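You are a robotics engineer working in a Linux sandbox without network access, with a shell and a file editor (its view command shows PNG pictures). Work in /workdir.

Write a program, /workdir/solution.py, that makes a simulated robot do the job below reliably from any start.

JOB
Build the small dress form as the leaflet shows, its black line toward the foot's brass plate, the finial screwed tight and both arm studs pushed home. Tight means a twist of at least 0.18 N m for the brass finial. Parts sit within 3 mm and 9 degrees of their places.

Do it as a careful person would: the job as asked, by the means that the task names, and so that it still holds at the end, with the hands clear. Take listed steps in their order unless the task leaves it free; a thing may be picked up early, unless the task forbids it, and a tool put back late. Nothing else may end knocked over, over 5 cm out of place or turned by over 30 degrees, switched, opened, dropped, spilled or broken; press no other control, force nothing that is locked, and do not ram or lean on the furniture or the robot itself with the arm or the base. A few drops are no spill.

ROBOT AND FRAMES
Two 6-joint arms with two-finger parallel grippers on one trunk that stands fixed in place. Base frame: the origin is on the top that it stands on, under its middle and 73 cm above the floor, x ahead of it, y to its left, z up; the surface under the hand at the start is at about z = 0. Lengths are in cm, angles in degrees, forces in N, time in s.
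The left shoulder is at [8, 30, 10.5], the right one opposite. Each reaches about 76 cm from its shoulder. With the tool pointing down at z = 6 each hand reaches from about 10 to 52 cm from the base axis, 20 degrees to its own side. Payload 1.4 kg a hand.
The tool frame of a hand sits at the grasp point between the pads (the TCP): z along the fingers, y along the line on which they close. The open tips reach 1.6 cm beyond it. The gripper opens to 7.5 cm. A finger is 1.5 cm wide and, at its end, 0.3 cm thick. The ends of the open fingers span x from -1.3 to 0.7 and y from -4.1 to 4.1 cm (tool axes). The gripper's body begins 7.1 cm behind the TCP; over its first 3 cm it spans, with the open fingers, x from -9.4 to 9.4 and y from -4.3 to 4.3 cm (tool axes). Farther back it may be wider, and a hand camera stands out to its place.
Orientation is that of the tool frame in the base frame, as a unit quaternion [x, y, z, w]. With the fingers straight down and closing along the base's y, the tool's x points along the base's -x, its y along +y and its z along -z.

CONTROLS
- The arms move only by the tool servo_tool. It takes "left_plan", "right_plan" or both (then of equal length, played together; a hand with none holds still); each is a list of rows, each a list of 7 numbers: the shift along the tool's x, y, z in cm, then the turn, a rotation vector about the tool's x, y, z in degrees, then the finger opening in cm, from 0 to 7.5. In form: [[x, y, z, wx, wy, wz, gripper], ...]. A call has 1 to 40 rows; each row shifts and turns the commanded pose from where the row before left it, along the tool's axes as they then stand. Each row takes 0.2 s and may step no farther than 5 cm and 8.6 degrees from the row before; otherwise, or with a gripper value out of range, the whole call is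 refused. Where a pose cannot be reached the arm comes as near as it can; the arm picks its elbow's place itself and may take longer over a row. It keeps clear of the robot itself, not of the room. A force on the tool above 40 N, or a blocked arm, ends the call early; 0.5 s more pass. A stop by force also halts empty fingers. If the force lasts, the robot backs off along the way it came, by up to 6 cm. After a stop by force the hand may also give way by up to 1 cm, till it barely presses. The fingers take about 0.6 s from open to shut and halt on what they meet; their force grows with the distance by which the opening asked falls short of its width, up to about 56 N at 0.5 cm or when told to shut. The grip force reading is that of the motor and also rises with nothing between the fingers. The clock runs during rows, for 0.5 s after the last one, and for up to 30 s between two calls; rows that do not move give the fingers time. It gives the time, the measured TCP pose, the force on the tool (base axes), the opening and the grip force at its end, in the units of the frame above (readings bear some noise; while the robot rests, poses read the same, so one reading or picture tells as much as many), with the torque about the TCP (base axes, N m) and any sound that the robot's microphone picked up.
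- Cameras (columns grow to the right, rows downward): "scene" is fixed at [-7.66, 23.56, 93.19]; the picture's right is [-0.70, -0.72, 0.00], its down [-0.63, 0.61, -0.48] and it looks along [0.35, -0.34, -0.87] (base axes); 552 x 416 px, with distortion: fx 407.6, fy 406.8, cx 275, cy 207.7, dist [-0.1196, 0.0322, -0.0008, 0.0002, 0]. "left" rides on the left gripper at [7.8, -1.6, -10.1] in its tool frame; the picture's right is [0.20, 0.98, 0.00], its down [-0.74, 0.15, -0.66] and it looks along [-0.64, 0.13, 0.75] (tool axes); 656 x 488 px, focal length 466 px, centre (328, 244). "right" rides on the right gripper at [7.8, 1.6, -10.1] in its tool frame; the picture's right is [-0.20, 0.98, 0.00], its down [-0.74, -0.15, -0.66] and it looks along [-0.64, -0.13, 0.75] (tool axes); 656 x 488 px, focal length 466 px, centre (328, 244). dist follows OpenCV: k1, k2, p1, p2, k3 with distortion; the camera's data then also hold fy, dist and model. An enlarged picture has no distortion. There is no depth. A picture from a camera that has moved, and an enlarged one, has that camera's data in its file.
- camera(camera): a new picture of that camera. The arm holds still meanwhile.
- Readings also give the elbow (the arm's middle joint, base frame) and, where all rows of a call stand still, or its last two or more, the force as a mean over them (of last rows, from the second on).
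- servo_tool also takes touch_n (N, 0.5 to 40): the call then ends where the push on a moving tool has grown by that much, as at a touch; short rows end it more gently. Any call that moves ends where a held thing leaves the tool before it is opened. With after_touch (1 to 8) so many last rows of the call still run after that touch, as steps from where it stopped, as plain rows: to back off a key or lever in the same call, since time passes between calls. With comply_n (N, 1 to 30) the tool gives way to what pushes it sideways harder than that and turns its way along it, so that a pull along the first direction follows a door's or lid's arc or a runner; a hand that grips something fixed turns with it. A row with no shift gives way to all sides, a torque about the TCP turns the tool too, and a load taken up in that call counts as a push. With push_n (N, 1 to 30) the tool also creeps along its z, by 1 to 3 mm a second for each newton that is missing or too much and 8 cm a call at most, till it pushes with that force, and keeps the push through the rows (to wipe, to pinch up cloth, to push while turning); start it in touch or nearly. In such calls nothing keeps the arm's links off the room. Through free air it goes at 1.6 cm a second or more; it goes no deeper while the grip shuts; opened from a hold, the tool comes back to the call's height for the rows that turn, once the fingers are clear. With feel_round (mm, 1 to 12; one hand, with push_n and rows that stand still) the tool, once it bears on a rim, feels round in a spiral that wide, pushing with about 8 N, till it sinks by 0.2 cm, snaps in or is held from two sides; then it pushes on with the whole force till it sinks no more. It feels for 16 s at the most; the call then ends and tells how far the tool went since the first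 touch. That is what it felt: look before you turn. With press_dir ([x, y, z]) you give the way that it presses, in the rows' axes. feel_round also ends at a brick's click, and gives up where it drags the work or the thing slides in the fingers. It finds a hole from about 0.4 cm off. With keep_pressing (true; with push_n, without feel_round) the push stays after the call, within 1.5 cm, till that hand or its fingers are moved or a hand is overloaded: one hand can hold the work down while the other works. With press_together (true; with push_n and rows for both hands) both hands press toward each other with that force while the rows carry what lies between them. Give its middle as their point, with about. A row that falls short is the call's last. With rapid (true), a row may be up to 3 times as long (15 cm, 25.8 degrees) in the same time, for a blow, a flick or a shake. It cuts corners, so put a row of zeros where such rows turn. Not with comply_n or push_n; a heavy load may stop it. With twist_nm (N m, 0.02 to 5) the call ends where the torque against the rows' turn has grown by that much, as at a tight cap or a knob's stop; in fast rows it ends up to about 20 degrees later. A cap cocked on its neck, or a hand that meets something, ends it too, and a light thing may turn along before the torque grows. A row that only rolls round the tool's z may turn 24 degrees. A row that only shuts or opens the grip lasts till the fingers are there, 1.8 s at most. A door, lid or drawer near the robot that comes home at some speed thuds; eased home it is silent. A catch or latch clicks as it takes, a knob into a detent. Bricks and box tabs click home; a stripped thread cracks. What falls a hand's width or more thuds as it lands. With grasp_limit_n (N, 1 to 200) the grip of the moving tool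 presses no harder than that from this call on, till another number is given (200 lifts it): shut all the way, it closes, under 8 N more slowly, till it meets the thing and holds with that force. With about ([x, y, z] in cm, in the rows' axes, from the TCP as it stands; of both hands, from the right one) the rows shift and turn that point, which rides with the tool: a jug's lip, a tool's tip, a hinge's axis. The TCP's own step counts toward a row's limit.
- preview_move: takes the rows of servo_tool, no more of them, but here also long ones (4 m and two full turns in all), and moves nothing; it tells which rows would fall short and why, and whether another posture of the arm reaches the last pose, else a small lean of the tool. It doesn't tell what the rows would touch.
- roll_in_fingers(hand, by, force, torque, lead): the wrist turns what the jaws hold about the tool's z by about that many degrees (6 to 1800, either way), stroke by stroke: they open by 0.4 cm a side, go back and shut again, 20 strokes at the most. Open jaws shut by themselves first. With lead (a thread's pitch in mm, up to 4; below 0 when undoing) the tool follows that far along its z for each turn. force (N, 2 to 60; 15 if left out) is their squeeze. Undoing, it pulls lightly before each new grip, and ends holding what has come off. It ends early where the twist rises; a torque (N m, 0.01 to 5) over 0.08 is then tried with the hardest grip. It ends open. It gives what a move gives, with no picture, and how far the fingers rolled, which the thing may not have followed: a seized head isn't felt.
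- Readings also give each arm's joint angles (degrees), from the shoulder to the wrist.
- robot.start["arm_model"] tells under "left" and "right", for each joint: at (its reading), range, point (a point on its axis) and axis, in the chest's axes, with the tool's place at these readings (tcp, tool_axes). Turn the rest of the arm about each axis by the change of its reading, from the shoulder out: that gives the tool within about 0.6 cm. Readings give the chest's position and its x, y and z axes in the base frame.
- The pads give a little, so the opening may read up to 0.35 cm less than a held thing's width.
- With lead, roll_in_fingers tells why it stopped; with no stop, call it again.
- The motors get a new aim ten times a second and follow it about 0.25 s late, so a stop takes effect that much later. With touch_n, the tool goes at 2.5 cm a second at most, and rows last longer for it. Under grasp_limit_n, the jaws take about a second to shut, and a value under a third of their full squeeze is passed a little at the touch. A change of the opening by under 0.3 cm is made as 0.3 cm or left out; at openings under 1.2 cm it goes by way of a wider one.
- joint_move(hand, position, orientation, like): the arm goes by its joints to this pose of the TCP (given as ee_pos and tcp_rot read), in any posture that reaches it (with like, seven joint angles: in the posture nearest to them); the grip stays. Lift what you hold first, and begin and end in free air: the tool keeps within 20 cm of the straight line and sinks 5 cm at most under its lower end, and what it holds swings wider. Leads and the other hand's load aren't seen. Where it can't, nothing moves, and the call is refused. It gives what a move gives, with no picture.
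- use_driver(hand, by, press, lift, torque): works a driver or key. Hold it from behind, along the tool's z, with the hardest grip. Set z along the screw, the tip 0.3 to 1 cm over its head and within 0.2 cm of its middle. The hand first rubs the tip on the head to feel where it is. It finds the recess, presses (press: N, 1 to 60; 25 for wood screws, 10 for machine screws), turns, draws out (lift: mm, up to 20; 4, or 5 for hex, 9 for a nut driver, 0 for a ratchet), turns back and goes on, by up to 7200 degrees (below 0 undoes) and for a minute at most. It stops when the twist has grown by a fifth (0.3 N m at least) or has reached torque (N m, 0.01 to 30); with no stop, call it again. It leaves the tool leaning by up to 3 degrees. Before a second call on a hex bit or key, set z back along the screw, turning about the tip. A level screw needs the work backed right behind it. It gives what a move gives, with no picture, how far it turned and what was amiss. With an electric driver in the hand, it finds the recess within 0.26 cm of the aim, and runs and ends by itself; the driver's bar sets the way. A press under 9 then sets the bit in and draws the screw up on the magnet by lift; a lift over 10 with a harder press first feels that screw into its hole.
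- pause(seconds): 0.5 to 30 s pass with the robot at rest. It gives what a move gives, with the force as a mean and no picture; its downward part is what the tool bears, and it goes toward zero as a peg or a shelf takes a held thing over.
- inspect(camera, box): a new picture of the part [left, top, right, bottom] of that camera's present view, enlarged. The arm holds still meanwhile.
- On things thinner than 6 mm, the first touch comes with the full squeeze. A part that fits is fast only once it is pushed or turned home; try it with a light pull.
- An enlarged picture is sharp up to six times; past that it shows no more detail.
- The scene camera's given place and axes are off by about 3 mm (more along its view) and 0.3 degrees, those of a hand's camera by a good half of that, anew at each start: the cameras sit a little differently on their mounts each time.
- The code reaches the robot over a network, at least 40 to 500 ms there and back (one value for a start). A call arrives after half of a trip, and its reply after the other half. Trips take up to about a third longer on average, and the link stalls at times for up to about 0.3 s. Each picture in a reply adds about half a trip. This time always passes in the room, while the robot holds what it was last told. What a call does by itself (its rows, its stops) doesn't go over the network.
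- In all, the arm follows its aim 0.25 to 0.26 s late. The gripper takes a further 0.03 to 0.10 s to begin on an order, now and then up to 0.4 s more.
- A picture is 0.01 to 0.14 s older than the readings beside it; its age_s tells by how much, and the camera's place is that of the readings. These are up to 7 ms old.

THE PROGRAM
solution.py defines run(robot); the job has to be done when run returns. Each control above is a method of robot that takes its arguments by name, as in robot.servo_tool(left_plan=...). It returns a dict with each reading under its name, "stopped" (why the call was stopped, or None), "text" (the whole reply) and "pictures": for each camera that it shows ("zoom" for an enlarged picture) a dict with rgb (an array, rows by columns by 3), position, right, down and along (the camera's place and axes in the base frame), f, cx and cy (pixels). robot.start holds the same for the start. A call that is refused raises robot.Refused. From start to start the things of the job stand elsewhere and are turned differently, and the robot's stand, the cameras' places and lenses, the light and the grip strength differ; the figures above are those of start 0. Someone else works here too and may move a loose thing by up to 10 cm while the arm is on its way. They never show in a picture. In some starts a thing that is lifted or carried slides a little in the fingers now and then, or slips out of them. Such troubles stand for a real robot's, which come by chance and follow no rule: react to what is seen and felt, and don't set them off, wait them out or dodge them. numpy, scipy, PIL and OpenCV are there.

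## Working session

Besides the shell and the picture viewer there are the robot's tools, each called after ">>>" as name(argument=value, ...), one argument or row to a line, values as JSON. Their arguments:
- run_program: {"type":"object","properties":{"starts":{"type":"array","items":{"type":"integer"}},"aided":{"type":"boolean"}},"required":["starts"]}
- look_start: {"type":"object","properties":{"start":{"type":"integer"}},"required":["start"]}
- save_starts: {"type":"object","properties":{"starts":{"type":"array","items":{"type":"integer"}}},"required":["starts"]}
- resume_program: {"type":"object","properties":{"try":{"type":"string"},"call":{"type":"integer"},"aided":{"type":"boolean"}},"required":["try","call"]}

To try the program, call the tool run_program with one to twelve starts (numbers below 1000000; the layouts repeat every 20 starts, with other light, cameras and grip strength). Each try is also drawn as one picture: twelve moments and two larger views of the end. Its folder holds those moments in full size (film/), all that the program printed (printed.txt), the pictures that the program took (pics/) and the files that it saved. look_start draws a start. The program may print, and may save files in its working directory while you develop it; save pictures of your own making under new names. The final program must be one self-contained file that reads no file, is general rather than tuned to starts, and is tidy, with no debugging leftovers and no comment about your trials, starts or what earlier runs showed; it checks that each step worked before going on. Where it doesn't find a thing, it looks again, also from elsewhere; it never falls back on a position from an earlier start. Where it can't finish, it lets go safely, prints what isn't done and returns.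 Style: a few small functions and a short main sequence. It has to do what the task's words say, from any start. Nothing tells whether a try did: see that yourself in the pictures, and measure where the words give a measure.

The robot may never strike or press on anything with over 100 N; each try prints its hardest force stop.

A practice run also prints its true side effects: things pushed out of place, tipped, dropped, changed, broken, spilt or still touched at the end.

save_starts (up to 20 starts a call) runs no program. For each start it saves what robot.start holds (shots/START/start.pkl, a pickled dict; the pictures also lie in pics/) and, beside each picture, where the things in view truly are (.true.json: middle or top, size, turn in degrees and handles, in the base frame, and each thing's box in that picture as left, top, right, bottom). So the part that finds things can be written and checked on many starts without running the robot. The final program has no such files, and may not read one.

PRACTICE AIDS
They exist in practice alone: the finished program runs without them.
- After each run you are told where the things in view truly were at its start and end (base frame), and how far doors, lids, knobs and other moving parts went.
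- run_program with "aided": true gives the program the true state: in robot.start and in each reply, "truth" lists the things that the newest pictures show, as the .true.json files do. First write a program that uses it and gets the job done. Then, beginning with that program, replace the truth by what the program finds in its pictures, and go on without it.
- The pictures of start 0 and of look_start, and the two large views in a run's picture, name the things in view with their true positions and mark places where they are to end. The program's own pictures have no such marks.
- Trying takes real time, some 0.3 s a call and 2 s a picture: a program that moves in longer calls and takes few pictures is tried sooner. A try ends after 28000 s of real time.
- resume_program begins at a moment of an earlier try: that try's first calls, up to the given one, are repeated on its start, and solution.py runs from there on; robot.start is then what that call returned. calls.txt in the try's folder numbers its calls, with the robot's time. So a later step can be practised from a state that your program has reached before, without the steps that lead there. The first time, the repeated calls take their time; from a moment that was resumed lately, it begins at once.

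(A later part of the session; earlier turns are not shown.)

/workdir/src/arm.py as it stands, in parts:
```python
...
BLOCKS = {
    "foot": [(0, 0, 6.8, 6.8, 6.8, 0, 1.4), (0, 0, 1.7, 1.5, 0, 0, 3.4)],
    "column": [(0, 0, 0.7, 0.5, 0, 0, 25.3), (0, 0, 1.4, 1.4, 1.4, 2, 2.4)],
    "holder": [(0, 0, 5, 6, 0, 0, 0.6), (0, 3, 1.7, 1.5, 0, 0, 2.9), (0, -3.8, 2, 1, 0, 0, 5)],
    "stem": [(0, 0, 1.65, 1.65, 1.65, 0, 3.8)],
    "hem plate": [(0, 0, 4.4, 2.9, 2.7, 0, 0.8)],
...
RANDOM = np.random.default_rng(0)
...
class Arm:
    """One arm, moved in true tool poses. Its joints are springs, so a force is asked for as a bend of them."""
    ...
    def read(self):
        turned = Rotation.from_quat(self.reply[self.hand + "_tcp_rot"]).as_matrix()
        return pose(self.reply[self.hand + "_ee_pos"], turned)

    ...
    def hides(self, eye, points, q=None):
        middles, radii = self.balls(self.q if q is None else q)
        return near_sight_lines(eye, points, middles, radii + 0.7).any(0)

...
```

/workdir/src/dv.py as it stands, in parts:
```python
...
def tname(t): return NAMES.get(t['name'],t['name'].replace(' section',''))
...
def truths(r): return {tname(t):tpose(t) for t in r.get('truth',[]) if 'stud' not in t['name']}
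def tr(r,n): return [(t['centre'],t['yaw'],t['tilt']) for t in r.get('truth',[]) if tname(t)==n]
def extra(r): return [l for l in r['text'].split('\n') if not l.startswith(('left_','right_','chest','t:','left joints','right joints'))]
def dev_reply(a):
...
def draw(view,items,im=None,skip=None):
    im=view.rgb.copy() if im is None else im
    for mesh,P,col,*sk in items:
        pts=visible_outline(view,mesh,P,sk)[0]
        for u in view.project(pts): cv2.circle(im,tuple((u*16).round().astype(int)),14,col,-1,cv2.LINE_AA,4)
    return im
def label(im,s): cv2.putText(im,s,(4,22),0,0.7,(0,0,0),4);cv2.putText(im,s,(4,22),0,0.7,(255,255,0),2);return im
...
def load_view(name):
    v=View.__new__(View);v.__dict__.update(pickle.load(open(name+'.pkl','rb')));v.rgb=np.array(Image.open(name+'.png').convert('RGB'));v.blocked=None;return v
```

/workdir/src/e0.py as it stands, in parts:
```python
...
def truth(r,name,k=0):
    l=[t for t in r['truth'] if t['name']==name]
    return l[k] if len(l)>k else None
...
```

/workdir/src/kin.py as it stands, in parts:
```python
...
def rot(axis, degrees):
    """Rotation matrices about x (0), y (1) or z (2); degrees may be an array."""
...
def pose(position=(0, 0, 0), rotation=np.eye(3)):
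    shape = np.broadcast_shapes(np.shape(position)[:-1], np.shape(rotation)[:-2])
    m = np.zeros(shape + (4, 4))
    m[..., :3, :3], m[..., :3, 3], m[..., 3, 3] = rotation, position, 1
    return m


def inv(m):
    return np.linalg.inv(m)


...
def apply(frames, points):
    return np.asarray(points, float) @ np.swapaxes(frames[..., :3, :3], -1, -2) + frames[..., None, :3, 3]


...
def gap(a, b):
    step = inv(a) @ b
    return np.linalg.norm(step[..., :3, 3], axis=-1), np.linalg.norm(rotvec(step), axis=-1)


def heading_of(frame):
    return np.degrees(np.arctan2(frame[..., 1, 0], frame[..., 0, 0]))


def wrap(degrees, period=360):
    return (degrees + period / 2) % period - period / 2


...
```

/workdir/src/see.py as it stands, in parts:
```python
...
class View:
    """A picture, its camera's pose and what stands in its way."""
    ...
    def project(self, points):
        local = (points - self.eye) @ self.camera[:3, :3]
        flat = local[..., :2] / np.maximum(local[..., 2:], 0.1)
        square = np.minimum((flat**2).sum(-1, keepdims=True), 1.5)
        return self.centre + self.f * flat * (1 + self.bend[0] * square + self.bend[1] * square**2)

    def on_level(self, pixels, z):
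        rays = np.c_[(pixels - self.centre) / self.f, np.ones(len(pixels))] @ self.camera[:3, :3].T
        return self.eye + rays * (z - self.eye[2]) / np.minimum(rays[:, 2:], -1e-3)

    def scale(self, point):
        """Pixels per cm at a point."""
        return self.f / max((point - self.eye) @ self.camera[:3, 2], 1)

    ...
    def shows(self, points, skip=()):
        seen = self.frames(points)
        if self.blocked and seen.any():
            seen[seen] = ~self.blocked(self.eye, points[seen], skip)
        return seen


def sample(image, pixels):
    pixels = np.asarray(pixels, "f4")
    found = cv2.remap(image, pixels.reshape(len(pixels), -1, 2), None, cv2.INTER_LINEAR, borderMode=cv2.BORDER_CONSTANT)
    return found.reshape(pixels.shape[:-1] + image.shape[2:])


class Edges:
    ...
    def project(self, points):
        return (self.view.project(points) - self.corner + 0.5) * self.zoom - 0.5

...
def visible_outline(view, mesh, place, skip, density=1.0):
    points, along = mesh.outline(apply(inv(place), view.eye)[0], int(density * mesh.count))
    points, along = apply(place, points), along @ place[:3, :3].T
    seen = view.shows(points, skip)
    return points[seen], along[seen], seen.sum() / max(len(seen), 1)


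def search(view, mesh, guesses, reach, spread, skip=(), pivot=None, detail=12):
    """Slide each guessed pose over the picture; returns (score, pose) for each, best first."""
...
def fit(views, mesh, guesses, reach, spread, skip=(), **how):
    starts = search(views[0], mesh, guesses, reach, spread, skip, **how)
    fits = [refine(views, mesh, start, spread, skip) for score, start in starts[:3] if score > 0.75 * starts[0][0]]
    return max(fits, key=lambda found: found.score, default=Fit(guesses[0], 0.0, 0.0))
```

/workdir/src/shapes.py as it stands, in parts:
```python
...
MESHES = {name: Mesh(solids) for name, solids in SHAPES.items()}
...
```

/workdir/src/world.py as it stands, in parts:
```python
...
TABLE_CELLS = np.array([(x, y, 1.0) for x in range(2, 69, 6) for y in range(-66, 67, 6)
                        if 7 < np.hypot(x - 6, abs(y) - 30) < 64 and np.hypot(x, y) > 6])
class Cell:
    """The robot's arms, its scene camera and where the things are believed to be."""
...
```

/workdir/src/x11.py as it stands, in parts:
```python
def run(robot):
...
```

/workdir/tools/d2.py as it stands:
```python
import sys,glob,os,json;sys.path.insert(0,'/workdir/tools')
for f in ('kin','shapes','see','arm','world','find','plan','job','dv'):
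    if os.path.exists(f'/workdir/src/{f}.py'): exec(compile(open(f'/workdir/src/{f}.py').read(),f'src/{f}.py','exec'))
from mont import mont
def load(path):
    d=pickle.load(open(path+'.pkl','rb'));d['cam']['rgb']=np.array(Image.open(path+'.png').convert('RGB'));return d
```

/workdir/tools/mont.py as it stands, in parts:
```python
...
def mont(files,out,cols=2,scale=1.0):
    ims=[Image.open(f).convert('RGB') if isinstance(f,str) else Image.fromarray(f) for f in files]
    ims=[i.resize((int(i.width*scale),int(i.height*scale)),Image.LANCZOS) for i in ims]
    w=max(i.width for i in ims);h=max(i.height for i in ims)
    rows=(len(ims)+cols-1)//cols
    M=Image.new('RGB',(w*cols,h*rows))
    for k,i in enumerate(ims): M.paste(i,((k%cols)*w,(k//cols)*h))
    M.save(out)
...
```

View /workdir/start0/pics/000_scene.png

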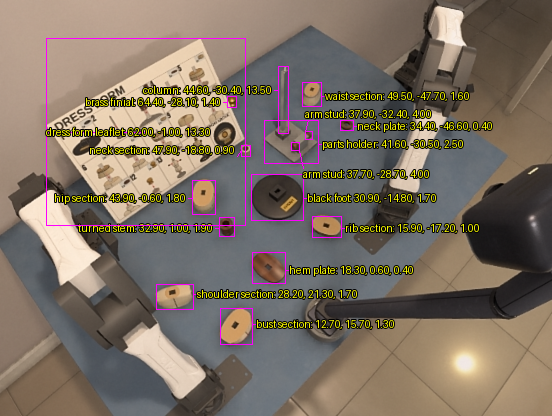

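View /workdir/runs/018_start30/film.png

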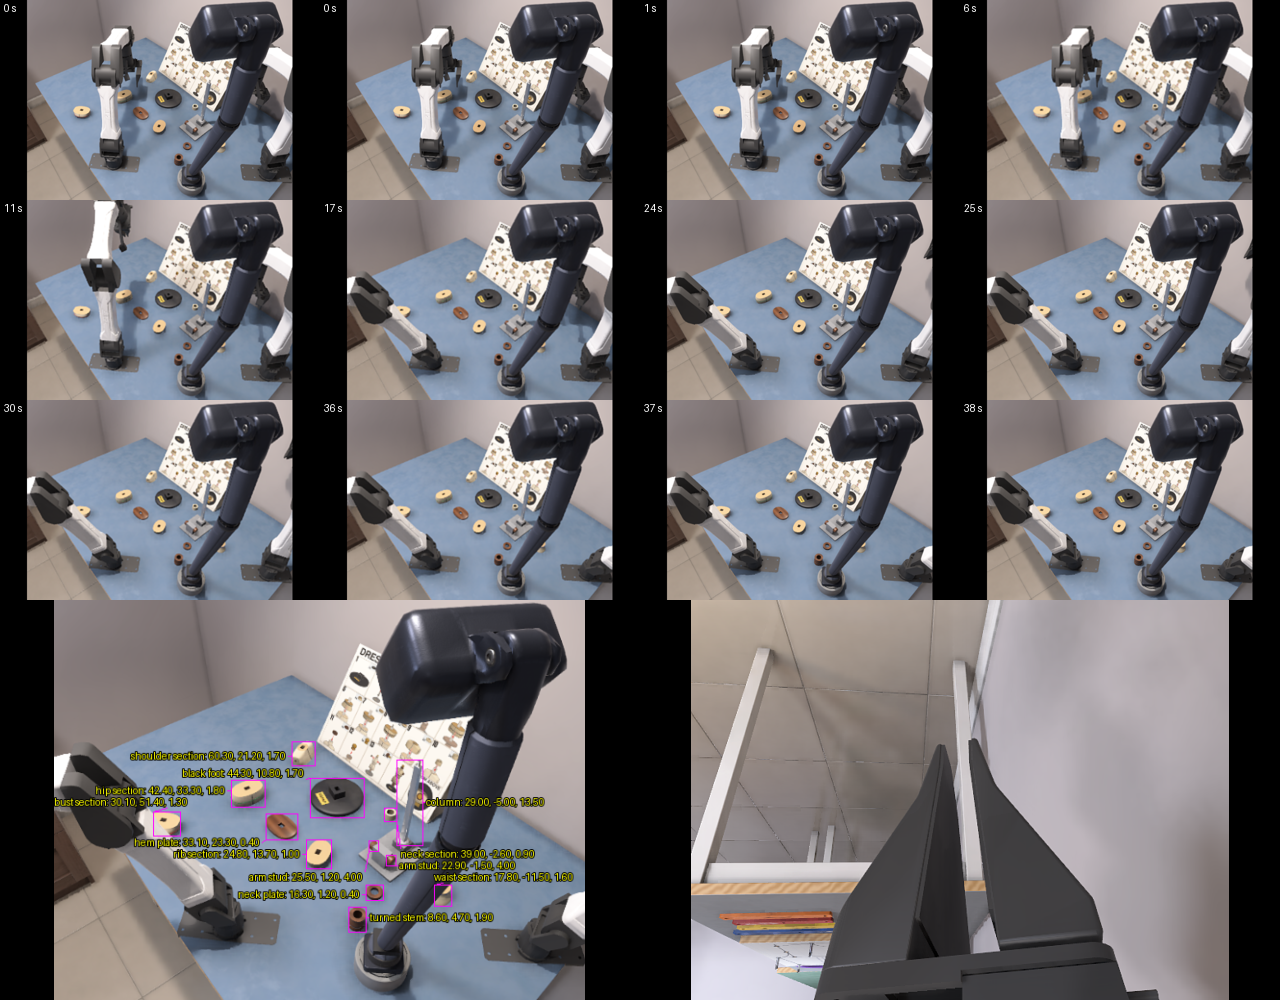

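```bash
cd /workdir && cat > /tmp/a.py <<'E'
exec(open('tools/d2.py').read())
ims=[]
for s in range(20):
    d=pickle.load(open(f'shots/{s}/start.pkl','rb'))
    T={}
    for c in ('scene','left','right'):
        j=json.load(open(glob.glob(f'shots/{s}/pics/*{c}.true.json')[0]))
        j=j if isinstance(j,list) else j.get('things',j)
        for t in j: T[tname(t)]=t
    L=T['leaflet']
    print(s,'L',d['left_ee_pos'],'R',d['right_ee_pos'],'leaf',L['centre'][:2],L['yaw'],'foot',T['foot']['centre'][:2],T['foot']['yaw'],'holder',T['holder']['centre'][:2] if 'holder' in T else None,T.get('holder',{}).get('yaw'),'cam',np.round(d['pictures']['scene']['position']))
    ims.append(label(d['pictures']['scene']['rgb'].copy(),str(s)))
mont(ims,'v/all.png',5,0.72)
E
python3 /tmp/a.py; cat tools/mont.py
```

```text
0 L [39.66, 29.56, 12.25] R [19.06, -62.18, 12.28] leaf [62.0, -1.0] -93.0 foot [30.9, -14.8] -86.0 holder [41.6, -30.5] -88.0 cam [-8. 24. 93.]
1 L [39.73, 29.61, 12.8] R [39.63, -29.57, 12.46] leaf [64.0, -4.1] -89.0 foot [23.5, -0.2] 37.0 holder [33.8, -18.2] -94.0 cam [ 5. 57. 89.]
2 L [39.6, 29.52, 12.15] R [38.79, -22.14, 12.47] leaf [63.6, -15.7] -91.0 foot [34.3, -14.5] -91.0 holder [43.7, -35.8] -109.0 cam [-10. -39. 135.]
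3 L [39.67, 29.54, 12.93] R [39.6, -29.56, 12.44] leaf [62.5, 21.1] -94.0 foot [36.0, 11.1] -177.0 holder [43.7, -5.8] -88.0 cam [-48. -66.  91.]
4 L [39.67, 29.61, 12.94] R [19.16, -62.17, 12.84] leaf [64.4, -7.7] -90.0 foot [32.3, -12.3] 0.0 holder [37.7, -31.5] -104.0 cam [-18.  28.  91.]
5 L [39.73, 29.49, 12.78] R [39.69, -29.52, 12.46] leaf [63.1, 1.9] -93.0 foot [24.7, 0.1] 162.0 holder [33.3, -17.6] -80.0 cam [-28. -47.  88.]
6 L [39.61, 29.57, 12.02] R [39.67, -29.6, 12.4] leaf [63.5, 10.7] -91.0 foot [33.3, 13.4] -73.0 holder [29.0, -12.0] -90.0 cam [-75. -96. 113.]
7 L [39.59, 29.54, 12.18] R [39.8, -29.57, 12.43] leaf [59.1, 9.4] -91.0 foot [35.1, 9.3] 178.0 holder [39.1, -5.2] -85.0 cam [-21. -34.  93.]
8 L [39.66, 29.5, 12.75] R [38.75, -22.13, 12.41] leaf [63.6, -12.7] -91.0 foot [33.1, -7.3] -172.0 holder [41.7, -32.5] -107.0 cam [ -8. -15. 143.]
import sys
from PIL import Image
def mont(files,out,cols=2,scale=1.0):
    ims=[Image.open(f).convert('RGB') if isinstance(f,str) else Image.fromarray(f) for f in files]
    ims=[i.resize((int(i.width*scale),int(i.height*scale)),Image.LANCZOS) for i in ims]
    w=max(i.width for i in ims);h=max(i.height for i in ims)
    rows=(len(ims)+cols-1)//cols
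    M=Image.new('RGB',(w*cols,h*rows))
    for k,i in enumerate(ims): M.paste(i,((k%cols)*w,(k//cols)*h))
    M.save(out)
if __name__=='__main__':
    mont(sys.argv[4:],sys.argv[1],int(sys.argv[2]),float(sys.argv[3]))Traceback (most recent call last):
  File "/tmp/a.py", line 10, in <module>
    L=T['leaflet']
      ~^^^^^^^^^^^
KeyError: 'leaflet'
```

View /workdir/v/all.png

```text
The path /workdir/v/all.png does not exist. Please provide a valid path.
```

```bash
cd /workdir && sed -i "s/L=T\['leaflet'\]/L=T.get('leaflet',dict(centre=[0,0],yaw=None))/; s/T\['foot'\]\['centre'\]\[:2\],T\['foot'\]\['yaw'\]/T.get('foot',{}).get('centre'),T.get('foot',{}).get('yaw')/" /tmp/a.py && python3 /tmp/a.py | tail -11
```

```text
9 L [39.36, 29.58, 11.95] R [19.53, -62.38, 12.28] leaf [0, 0] None foot [38.6, -11.9, 1.7] 95.0 holder [35.1, -31.7] -107.0 cam [-25.  83.  95.]
10 L [39.61, 29.54, 12.35] R [29.74, -24.37, 12.69] leaf [58.9, -3.6] -136.0 foot [44.3, 10.8, 1.7] -153.0 holder [26.9, -2.8] -135.0 cam [ -3.  11. 103.]
11 L [39.78, 29.54, 10.82] R [39.72, -29.77, 12.43] leaf [62.6, 19.4] -90.0 foot [36.5, 17.0, 1.7] -89.0 holder [44.1, -4.6] -98.0 cam [-74. -92. 108.]
12 L [39.33, 29.53, 12.1] R [39.7, -29.55, 12.39] leaf [64.1, 15.3] -89.0 foot [35.2, 14.7, 1.7] 12.0 holder [32.0, -5.7] -125.0 cam [ -7. -33.  91.]
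13 L [39.58, 29.55, 12.32] R [39.76, -30.17, 12.59] leaf [61.8, 7.6] -90.0 foot [22.0, -1.8, 1.7] -77.0 holder [29.9, -23.9] -94.0 cam [ -54. -103.  134.]
14 L [39.62, 29.54, 12.21] R [39.78, -29.53, 12.51] leaf [63.6, -1.2] -90.0 foot [32.8, -5.3, 1.7] -88.0 holder [37.1, -20.7] -87.0 cam [-49.  64. 101.]
15 L [39.74, 29.5, 12.16] R [39.87, -29.74, 12.45] leaf [63.5, -3.8] -90.0 foot [21.0, -6.6, 1.7] -151.0 holder [34.9, -24.8] -86.0 cam [  8.  -3. 106.]
16 L [39.84, 29.52, 12.09] R [16.33, -54.09, 12.34] leaf [0, 0] None foot [32.1, -12.8, 1.7] 92.0 holder [34.1, -39.5] -86.0 cam [-13.  64. 114.]
17 L [39.27, 29.58, 12.22] R [39.75, -29.89, 12.45] leaf [63.7, -5.1] -90.0 foot [37.9, -5.8, 1.7] -106.0 holder [33.6, -26.4] -108.0 cam [-53. -89.  88.]
18 L [39.64, 29.54, 12.2] R [39.31, -29.55, 12.6] leaf [63.2, 0.7] -91.0 foot [18.3, -7.7, 1.7] -122.0 holder [41.8, -16.8] -63.0 cam [-23.  61. 117.]
19 L [39.66, 29.47, 12.79] R [39.25, -29.73, 13.09] leaf [63.7, -7.8] -90.0 foot [39.7, 1.6, 1.7] 109.0 holder [34.1, -24.5] -69.0 cam [-19.  36.  95.]
```

View /workdir/v/all.png

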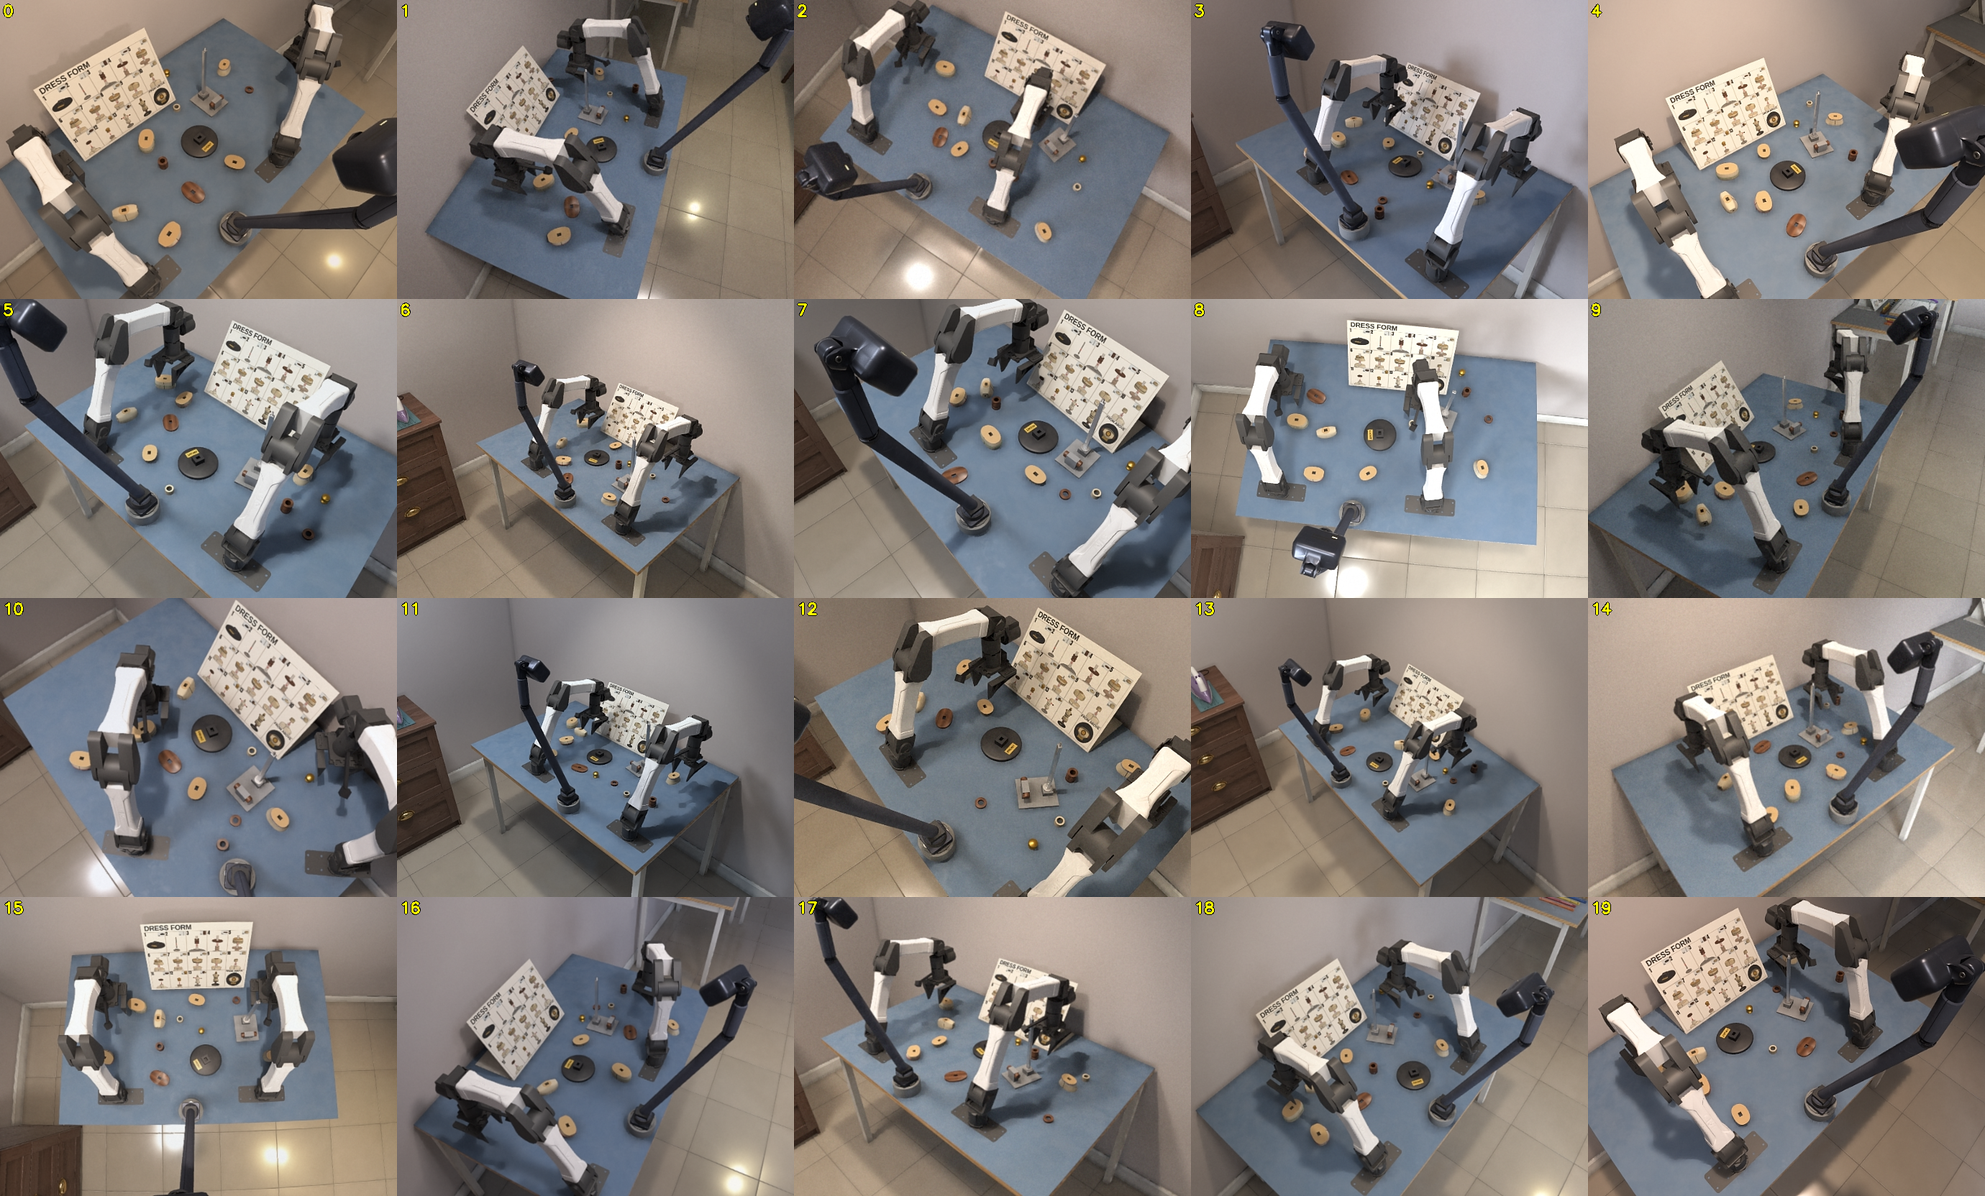

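```bash
cd /workdir && python3 tools/mont.py v/m.png 2 0.32 runs/018_start26/m0.png runs/018_start26/m1.png runs/018_start22/m0.png runs/018_start22/m1.png; python3 - <<'E'
import json,glob
j=json.load(open(glob.glob('/workdir/shots/0/pics/*scene.true.json')[0]))
for t in (j if isinstance(j,list) else j['things']):
    if any(k in t['name'] for k in('leaf','stud','col','shoul','fini')): print(t)
E
```

```text
{'name': 'column', 'centre': [44.6, -30.4, 13.5], 'size': [2.8, 2.8, 25.3], 'yaw': -88.0, 'tilt': 0, 'foot_top_z': [0.9, 26.2], 'box': [278, 66, 288, 133]}
{'name': 'shoulder section', 'centre': [28.2, 21.3, 1.7], 'size': [8.0, 5.1, 3.4], 'yaw': -120.0, 'tilt': 0, 'foot_top_z': [0.0, 3.4], 'box': [156, 284, 193, 309]}
{'name': 'arm stud', 'centre': [37.7, -28.7, 4.0], 'size': [2.1, 2.1, 2.8], 'yaw': 92.0, 'tilt': 93, 'foot_top_z': [2.9, 5.1], 'box': [291, 142, 299, 150]}
{'name': 'arm stud', 'centre': [37.9, -32.4, 4.0], 'size': [2.1, 2.1, 2.8], 'yaw': 92.0, 'tilt': 93, 'foot_top_z': [2.9, 5.1], 'box': [305, 131, 312, 139]}
{'name': 'brass finial', 'centre': [64.4, -28.1, 1.4], 'size': [2.7, 2.7, 2.7], 'yaw': 100.0, 'tilt': 0, 'foot_top_z': [0.0, 2.7], 'box': [227, 96, 236, 107]}
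{'name': 'dress form leaflet', 'centre': [62.0, -1.0, 13.3], 'size': [42.0, 19.3, 26.5], 'yaw': -93.0, 'tilt': 0, 'foot_top_z': [0.0, 26.5], 'box': [46, 38, 245, 225]}
```

View /workdir/v/m.png

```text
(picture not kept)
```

```bash
cd /workdir && cat > tools/off.py <<'E'
exec(open('/workdir/tools/d2.py').read())
class Fake:
    class Refused(Exception): pass
    def __init__(s,reply): s.start=reply
def offcell(v):
    c=Cell.__new__(Cell);c.robot=Fake(v.reply);c.places={}
    c.left,c.right=c.arms=[Arm(c.robot,h,c.places) for h in('left','right')];c.left.other,c.right.other=c.right,c.left
    v.blocked=c.blocked;c.scene=v;return c
def setview(c,v):
    for a in c.arms: a.reply=v.reply
    v.blocked=c.blocked
S18=[21,22,23,24,25,26,27,28,30,31,32,35]
E
cat > /tmp/a.py <<'E'
exec(open('tools/off.py').read())
C={}
for s in S18:
    for k in (0,1):
        v=load_view(f'runs/018_start{s}/m{k}');c=offcell(v);c.places.update(v.truth)
        cells=TABLE_CELLS*[1,1,0];cells=cells[v.shows(cells)];col=sample(v.rgb,v.project(cells));col=col[col.sum(1)>0]
        tab=np.median(col,0);C.setdefault('table',[]).append(tab)
        for n,P in v.truth.items():
            m=MESHES[n];tri=m.triangles;A=np.linalg.norm(np.cross(tri[:,1]-tri[:,0],tri[:,2]-tri[:,0]),axis=1)
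            i=RANDOM.choice(len(tri),600,p=A/A.sum());w=RANDOM.dirichlet([1,1,1],600);p=(tri[i]*w[...,None]).sum(1)
            p=p[~m.hides(apply(inv(P),v.eye)[0],p)];p=apply(P,p);sh=v.shows(p,(n,))
            if sh.mean()<.6: continue
            col=np.median(sample(v.rgb,v.project(p[sh])),0)
            if col.sum()>0: C.setdefault(n,[]).append(np.r_[col,tab])
print(np.array(C.pop('table'))[::2])
for n,a in C.items():
    a=np.log(np.array(a)+5);r=a[:,:3]-a[:,3:];f=np.c_[r.mean(1),r[:,0]-r[:,2],r[:,1]-(r[:,0]+r[:,2])/2,a[:,0]-a[:,2],a[:,1]-(a[:,0]+a[:,2])/2]
    print(f'{n:11s}',len(a),f.mean(0),f.min(0),f.max(0))
E
python3 /tmp/a.py
```

```text
[[108.5 127.  153. ]
 [ 99.  113.5 133.5]
 [ 97.  107.  122. ]
 [ 83.5  96.  121.5]
 [105.  118.  141. ]
 [137.  147.  161. ]
 [113.  127.  149. ]
 [111.  130.  155. ]
 [142.  156.  174. ]
 [108.  125.  142. ]
 [ 88.   92.  101. ]
 [124.  135.  156. ]]
foot        21 [-0.61  0.31 -0.01  0.06 -0.02] [-0.72  0.29 -0.03 -0.05 -0.06] [-0.5   0.35  0.01  0.17  0.  ]
column      20 [-0.07  0.11 -0.01 -0.15 -0.02] [-0.17  0.01 -0.05 -0.27 -0.05] [-0.    0.23  0.03 -0.06  0.  ]
stem        22 [-0.75  0.64 -0.06  0.39 -0.07] [-1.25  0.35 -0.12  0.07 -0.14] [-0.47  0.9   0.    0.65 -0.01]
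hem plate   20 [-0.33  0.78 -0.03  0.53 -0.04] [-0.46  0.62 -0.1   0.29 -0.11] [-0.19  0.89  0.02  0.73  0.  ]
waist       15 [0.08 0.56 0.05 0.3  0.04] [-0.56  0.44 -0.01  0.15 -0.04] [0.26 0.7  0.12 0.46 0.09]
rib         22 [0.25 0.71 0.08 0.46 0.06] [-0.42  0.36  0.03  0.08  0.01] [0.38 0.81 0.11 0.65 0.1 ]
bust        19 [0.21 0.7  0.06 0.44 0.05] [-0.36  0.47  0.04  0.28  0.01] [0.4  0.87 0.09 0.63 0.08]
neck        19 [-0.05  0.24  0.01 -0.02 -0.  ] [-0.21  0.03 -0.06 -0.33 -0.05] [0.1  0.35 0.08 0.2  0.06]
neck plate  23 [-0.46  0.72 -0.    0.46 -0.02] [-1.19  0.42 -0.04  0.14 -0.06] [-0.21  0.85  0.04  0.69  0.02]
finial      16 [-0.46  1.03  0.32  0.77  0.3 ] [-0.67  0.83  0.22  0.57  0.23] [-0.29  1.21  0.44  0.99  0.42]
holder      21 [-0.    0.25 -0.01 -0.   -0.03] [-0.52  0.19 -0.08 -0.11 -0.08] [0.12 0.31 0.01 0.12 0.  ]
leaflet     22 [0.53 0.34 0.02 0.09 0.  ] [ 0.29  0.26 -0.01  0.02 -0.02] [0.65 0.41 0.04 0.2  0.04]
hip         15 [0.18 0.59 0.07 0.32 0.05] [-0.03  0.33 -0.05  0.1  -0.04] [0.3  0.73 0.14 0.59 0.12]
shoulder    20 [0.14 0.46 0.03 0.21 0.02] [-0.01  0.24 -0.04 -0.03 -0.07] [0.31 0.61 0.14 0.39 0.13]
```

```bash
cd /workdir && cat > src/find.py <<'E'


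# ---------------------------------------------------------------- finding things

SLICES = ("hem plate", "hip", "waist", "rib", "bust", "shoulder")
LINED = SLICES[1:]
ROUND = ("stem", "neck", "neck plate", "finial")
STUDS = ("stud 1", "stud 2")
# Lightness, warmth and greenness against the table's.
TINTS = {"foot": (-0.6, 0.3, 0), "holder": (-0.1, 0.25, 0), "stem": (-0.8, 0.63, -0.06), "neck": (-0.05, 0.25, 0),
         "hem plate": (-0.4, 0.75, -0.03), "neck plate": (-0.6, 0.68, 0), "finial": (-0.45, 1.0, 0.32),
         **dict.fromkeys(LINED, (0.05, 0.55, 0.05))}
TINT_SPREAD = np.array([0.3, 0.17, 0.065])
ON_TABLE = (3, 3, 0.02, 0.1, 0.1, 12)


def tint(rgb):
    return np.log(rgb + 5.0) @ np.array([[1 / 3, 1, -0.5], [1 / 3, 0, 1], [1 / 3, -1, -0.5]])


def table_tint(view):
    tints = tint(view.rgb[::8, ::8].reshape(-1, 3))
    tints = tints[tints[:, 0] > 4]
    return np.median(tints[tints[:, 1] <= np.percentile(tints[:, 1], 4) + 0.13], 0)


def upright(position, heading):
    return pose(np.asarray(position) * [1, 1, 0], rot(2, heading))


def find_leaflet(view):
    """The leaflet is the bright face with print all over it."""
    grey = view.rgb.mean(2).astype("f4")
    paper = cv2.morphologyEx(grey, cv2.MORPH_CLOSE, np.ones((5, 5)))
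    ink = np.argwhere((grey < 0.8 * paper) & (np.log(paper + 5) > table_tint(view)[0] + 0.25))[:, ::-1]
    ink = view.on_level(ink[::len(ink) // 1500 + 1], 13)
    ink = ink[view.shows(ink)]
    middle = ink[cdist(ink, ink).clip(0, 25).sum(1).argmin()]
    facing = np.degrees(np.arctan2(middle[1], middle[0])) - 90
    guesses = upright(middle, facing + np.arange(-75, 76, 3))
    for reach in (14, 3):
        guesses = [place for _, place in search(view, MESHES["leaflet"], guesses, reach, ON_TABLE, detail=2)]
    return fit([view], MESHES["leaflet"], guesses[:8], 1.5, ON_TABLE)


def blobs(view):
    """Middles and radii of the patches on the table that are not of its colour."""
    grid = np.moveaxis(np.mgrid[-6:76:0.4, -80:80:0.4, 1:2], 0, -1)[:, :, 0]
    colours = sample(view.rgb, view.project(grid))
    warmth = tint(cv2.GaussianBlur(colours.astype("f4"), (0, 0), 0.8))[..., 1] - table_tint(view)[1]
    seen = view.shows(grid[::2, ::2].reshape(-1, 3)).reshape(grid[::2, ::2].shape[:2])
    seen = (cv2.resize(seen.astype("u1"), grid.shape[1::-1]) > 0) & colours.any(-1)
    table = cv2.morphologyEx((seen & (warmth < 0.13)).astype("u1"), cv2.MORPH_OPEN, np.ones((5, 5)))
    other = cv2.morphologyEx((seen & (warmth > 0.15)).astype("u1"), cv2.MORPH_CLOSE, np.ones((5, 5)))
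    depth = 0.4 * cv2.GaussianBlur(cv2.distanceTransform(other, cv2.DIST_L2, 5), (0, 0), 1)
    peaks = (depth > 0.6) & (depth == cv2.dilate(depth, np.ones((7, 7)))) & (cv2.blur(table * 1.0, (45, 45)) > 0.1)
    return zip(grid[peaks], depth[peaks])


def tint_miss(view, name, place):
    """How far the colour inside a thing's outline is from what it should be, in spreads."""
    points = visible_outline(view, MESHES[name], place, (name,))[0]
    colour = np.median(sample(view.rgb, view.project(0.8 * points + 0.2 * points.mean(0))), 0)
    return np.linalg.norm((tint(colour) - table_tint(view) - TINTS[name]) / TINT_SPREAD)


def sightings(view):
    """For each patch on the table, the name and fit of the thing that explains it best."""
    found = []
    for middle, radius in blobs(view):
        options = []
        for name in TINTS:
            size = BLOCKS[name][0][3]
            if 0.35 * size < radius < size + 2:
                turns = [0] if name in ROUND else np.arange(0, 180 if name in SLICES else 360, 12)
                seen = fit([view], MESHES[name], upright(middle, turns), 1.5 + 0.6 * size, ON_TABLE, (name,))
                if seen.score > 0.3 and seen.seen > 0.5:
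                    miss = tint_miss(view, name, seen.pose)
                    options.append((name, seen._replace(score=seen.score - 0.1 * max(miss - 2, 0))))
        if options:
            found.append(max(options, key=lambda option: option[1].score))
            dev_options(options)  #dev
    return found
E
cat >> src/dv.py <<'E'
OPT=[]
def dev_options(o): OPT.append(sorted(o,key=lambda x:-x[1].score))
E
sed -i "s/'left joints','right joints'))/'left joints','right joints','stops so far'))/" src/dv.py
cat > /tmp/a.py <<'E'
exec(open('tools/off.py').read())
ims=[]
for s in range(20):
    d=pickle.load(open(f'shots/{s}/start.pkl','rb'));v=View(d['pictures']['scene']);v.reply=d;c=offcell(v)
    j=json.load(open(glob.glob(f'shots/{s}/pics/*scene.true.json')[0]));T=truths(dict(truth=j if isinstance(j,list) else j['things']))
    t=time.time();f=find_leaflet(v)
    print(s,f'{f.score:.2f} {f.seen:.2f}',f.pose[:2,3],round(heading_of(f.pose),1),np.array(gap(T['leaflet'],f.pose)) if 'leaflet' in T else '',table_tint(v),f'{time.time()-t:.1f}')
    ims.append(draw(v,[(MESHES['leaflet'],f.pose,(255,0,0))]))
mont([ims[k] for k in(1,2,9,16,17,13)],'v/m.png',3,1)
E
python3 /tmp/a.py
```

```text
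0 0.75 1.00 [62.36 -0.95] -93.1 [0.37 0.29] [ 4.71 -0.09  0.  ] 0.5
1 0.85 0.70 [63.8  -5.34] -90.1 [1.26 1.41] [ 4.66 -0.27 -0.02] 0.4
2 0.72 0.93 [ 63.67 -15.91] -90.8 [0.23 0.32] [ 4.78 -0.18 -0.01] 0.4
3 0.79 0.84 [63.88 21.03] -93.5 [1.39 0.52] [ 4.63 -0.28 -0.03] 0.4
4 0.83 1.00 [64.11 -7.6 ] -91.4 [0.31 1.49] [ 4.98 -0.09 -0.  ] 0.5
5 0.80 0.68 [64.01  2.46] -93.8 [1.08 0.87] [ 4.9  -0.29  0.01] 0.4
6 0.73 0.64 [62.48  9.45] -91.3 [1.62 0.45] [ 4.9 -0.2 -0. ] 0.4
7 0.79 0.96 [59.52  9.24] -90.7 [0.45 0.45] [ 4.89 -0.27  0.  ] 0.4
8 0.84 0.91 [ 63.02 -12.91] -90.4 [0.62 0.74] [ 5.   -0.27  0.  ] 0.4
9 0.76 0.61 [ 61.65 -10.14] -85.7  [ 4.6  -0.25  0.01] 0.4
10 0.82 0.99 [58.51 -3.31] -135.1 [0.49 1.02] [ 4.83 -0.25 -0.02] 0.4
11 0.79 0.54 [62.91 19.6 ] -89.5 [0.38 0.67] [ 4.83 -0.35  0.  ] 0.4
12 0.86 0.95 [64.67 14.58] -88.6 [0.92 0.64] [ 4.81 -0.13  0.01] 0.5
13 0.79 0.63 [61.24  6.64] -90.0 [1.11 0.34] [ 4.8  -0.19  0.  ] 0.4
14 0.80 0.61 [62.71 -1.48] -89.8 [0.94 0.26] [ 4.89 -0.15  0.  ] 0.4
15 0.79 1.00 [63.33 -3.71] -89.5 [0.19 0.51] [ 4.88 -0.2  -0.  ] 0.4
16 0.82 1.00 [ 61.67 -17.12] -89.0  [ 4.64 -0.32 -0.02] 0.5
17 0.77 0.52 [62.76 -4.71] -88.9 [1.03 1.16] [ 4.92 -0.18  0.  ] 0.4
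18 0.81 0.70 [62.97  1.  ] -91.0 [0.39 0.59] [ 4.71 -0.22 -0.  ] 0.4
19 0.83 1.00 [64.53 -7.68] -90.6 [0.84 0.79] [ 4.84 -0.14 -0.01] 0.4
```

```bash
cd /workdir
cat > /tmp/a.py <<'E'
exec(open('tools/off.py').read())
for s in map(int,sys.argv[1:]):
    got=set()
    for k in (0,1):
        v=load_view(f'runs/018_start{s}/m{k}');c=offcell(v);T=load_view(f'runs/018_start{s}/m1').truth
        if 'leaflet' in T: c.places['leaflet']=T['leaflet']
        t=time.time();OPT.clear();F=sightings(v);o=[]
        for (n,f),op in zip(F,OPT):
            d=np.linalg.norm(T[n][:2,3]-f.pose[:2,3]) if n in T else 99
            a=0 if n in ROUND or n not in T else wrap(heading_of(T[n])-heading_of(f.pose),180 if n in SLICES else 360)
            ok=d<2 and abs(a)<8;sec=op[1][1].score if len(op)>1 else 0
            if ok: got.add(n)
            if not ok and f.score>.35: o.append(f'WRONG {n} {f.score:.2f} s{f.seen:.1f} d{d:.0f} a{a:.0f} {f.pose[:2,3].round()}')
            elif ok and(f.score<.55 or f.score-sec<.08): o.append(f'{n} {f.score:.2f}/{sec:.2f} s{f.seen:.1f}')
        print(s,k,len(F),f'{time.time()-t:.0f}s','; '.join(o))
    print('   missing',set(TINTS)-got)
E
export OMP_NUM_THREADS=1 OPENBLAS_NUM_THREADS=1; python3 /tmp/a.py 21 22 23 24 25 26 > /tmp/o1 2>&1 & python3 /tmp/a.py 27 28 30 31 32 35 > /tmp/o2 2>&1; wait; cat /tmp/o1 /tmp/o2
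```

```text
Still running in the background as job /tmp/bash_jobs.1000/3acdd426f66d (pid 3664).
```

```bash
cd /workdir; cat /tmp/bash_jobs.1000/3acdd426f66d/rc 2>/dev/null; ps aux | grep a.py | head; cat /tmp/o1 /tmp/o2
```

```text
agent     3799  0.0  0.0   4320  2664 ?        S    11:12   0:00 grep a.py
```

```bash
cd /workdir && kill -- -$(cat /tmp/bash_jobs.1000/3acdd426f66d/pid); cat > /tmp/p.py <<'E'
exec(open('tools/off.py').read())
import cProfile,pstats
v=load_view('runs/018_start22/m0');c=offcell(v);c.places['leaflet']=v.truth['leaflet']
t=time.time();B=list(blobs(v));print(len(B),time.time()-t,flush=True)
im=v.rgb.copy()
for p,r in B: cv2.circle(im,tuple(v.project(p).astype(int)),int(r*v.scale(p)),(255,0,0),3)
mont([im],'v/m.png',1,.35)
B=B[len(B)//2:][:2];blobs=lambda v:B
cProfile.run('sightings(v)','/tmp/pr');pstats.Stats('/tmp/pr').sort_stats('cumtime').print_stats(14)
E
OMP_NUM_THREADS=1 timeout 200 python3 /tmp/p.py | cut -c1-130
```

```text
309 0.1525554656982422
Thu Dec 31 11:17:13 2026    /tmp/pr

         605544 function calls in 1.717 seconds

   Ordered by: cumulative time
   List reduced from 221 to 14 due to restriction <14>

   ncalls  tottime  percall  cumtime  percall filename:lineno(function)
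        1    0.000    0.000    1.717    1.717 {built-in method builtins.exec}
        1    0.000    0.000    1.716    1.716 <string>:1(<module>)
        1    0.000    0.000    1.716    1.716 src/find.py:67(sightings)
       20    0.000    0.000    1.716    0.086 src/see.py:168(fit)
       20    0.005    0.000    0.908    0.045 src/see.py:123(search)
      320    0.005    0.000    0.895    0.003 src/see.py:116(visible_outline)
       44    0.017    0.000    0.807    0.018 src/see.py:140(refine)
      320    0.002    0.000    0.716    0.002 src/see.py:41(shows)
      320    0.002    0.000    0.698    0.002 src/world.py:19(blocked)
      640    0.002    0.000    0.535    0.001 src/arm.py:149(hides)
     1280    0.237    0.000    0.424    0.000 src/shapes.py:119(near_sight_lines)
    17392    0.414    0.000    0.414    0.000 {method 'reduce' of 'numpy.ufunc' objects}
      188    0.008    0.000    0.365    0.002 src/see.py:87(slide)
```

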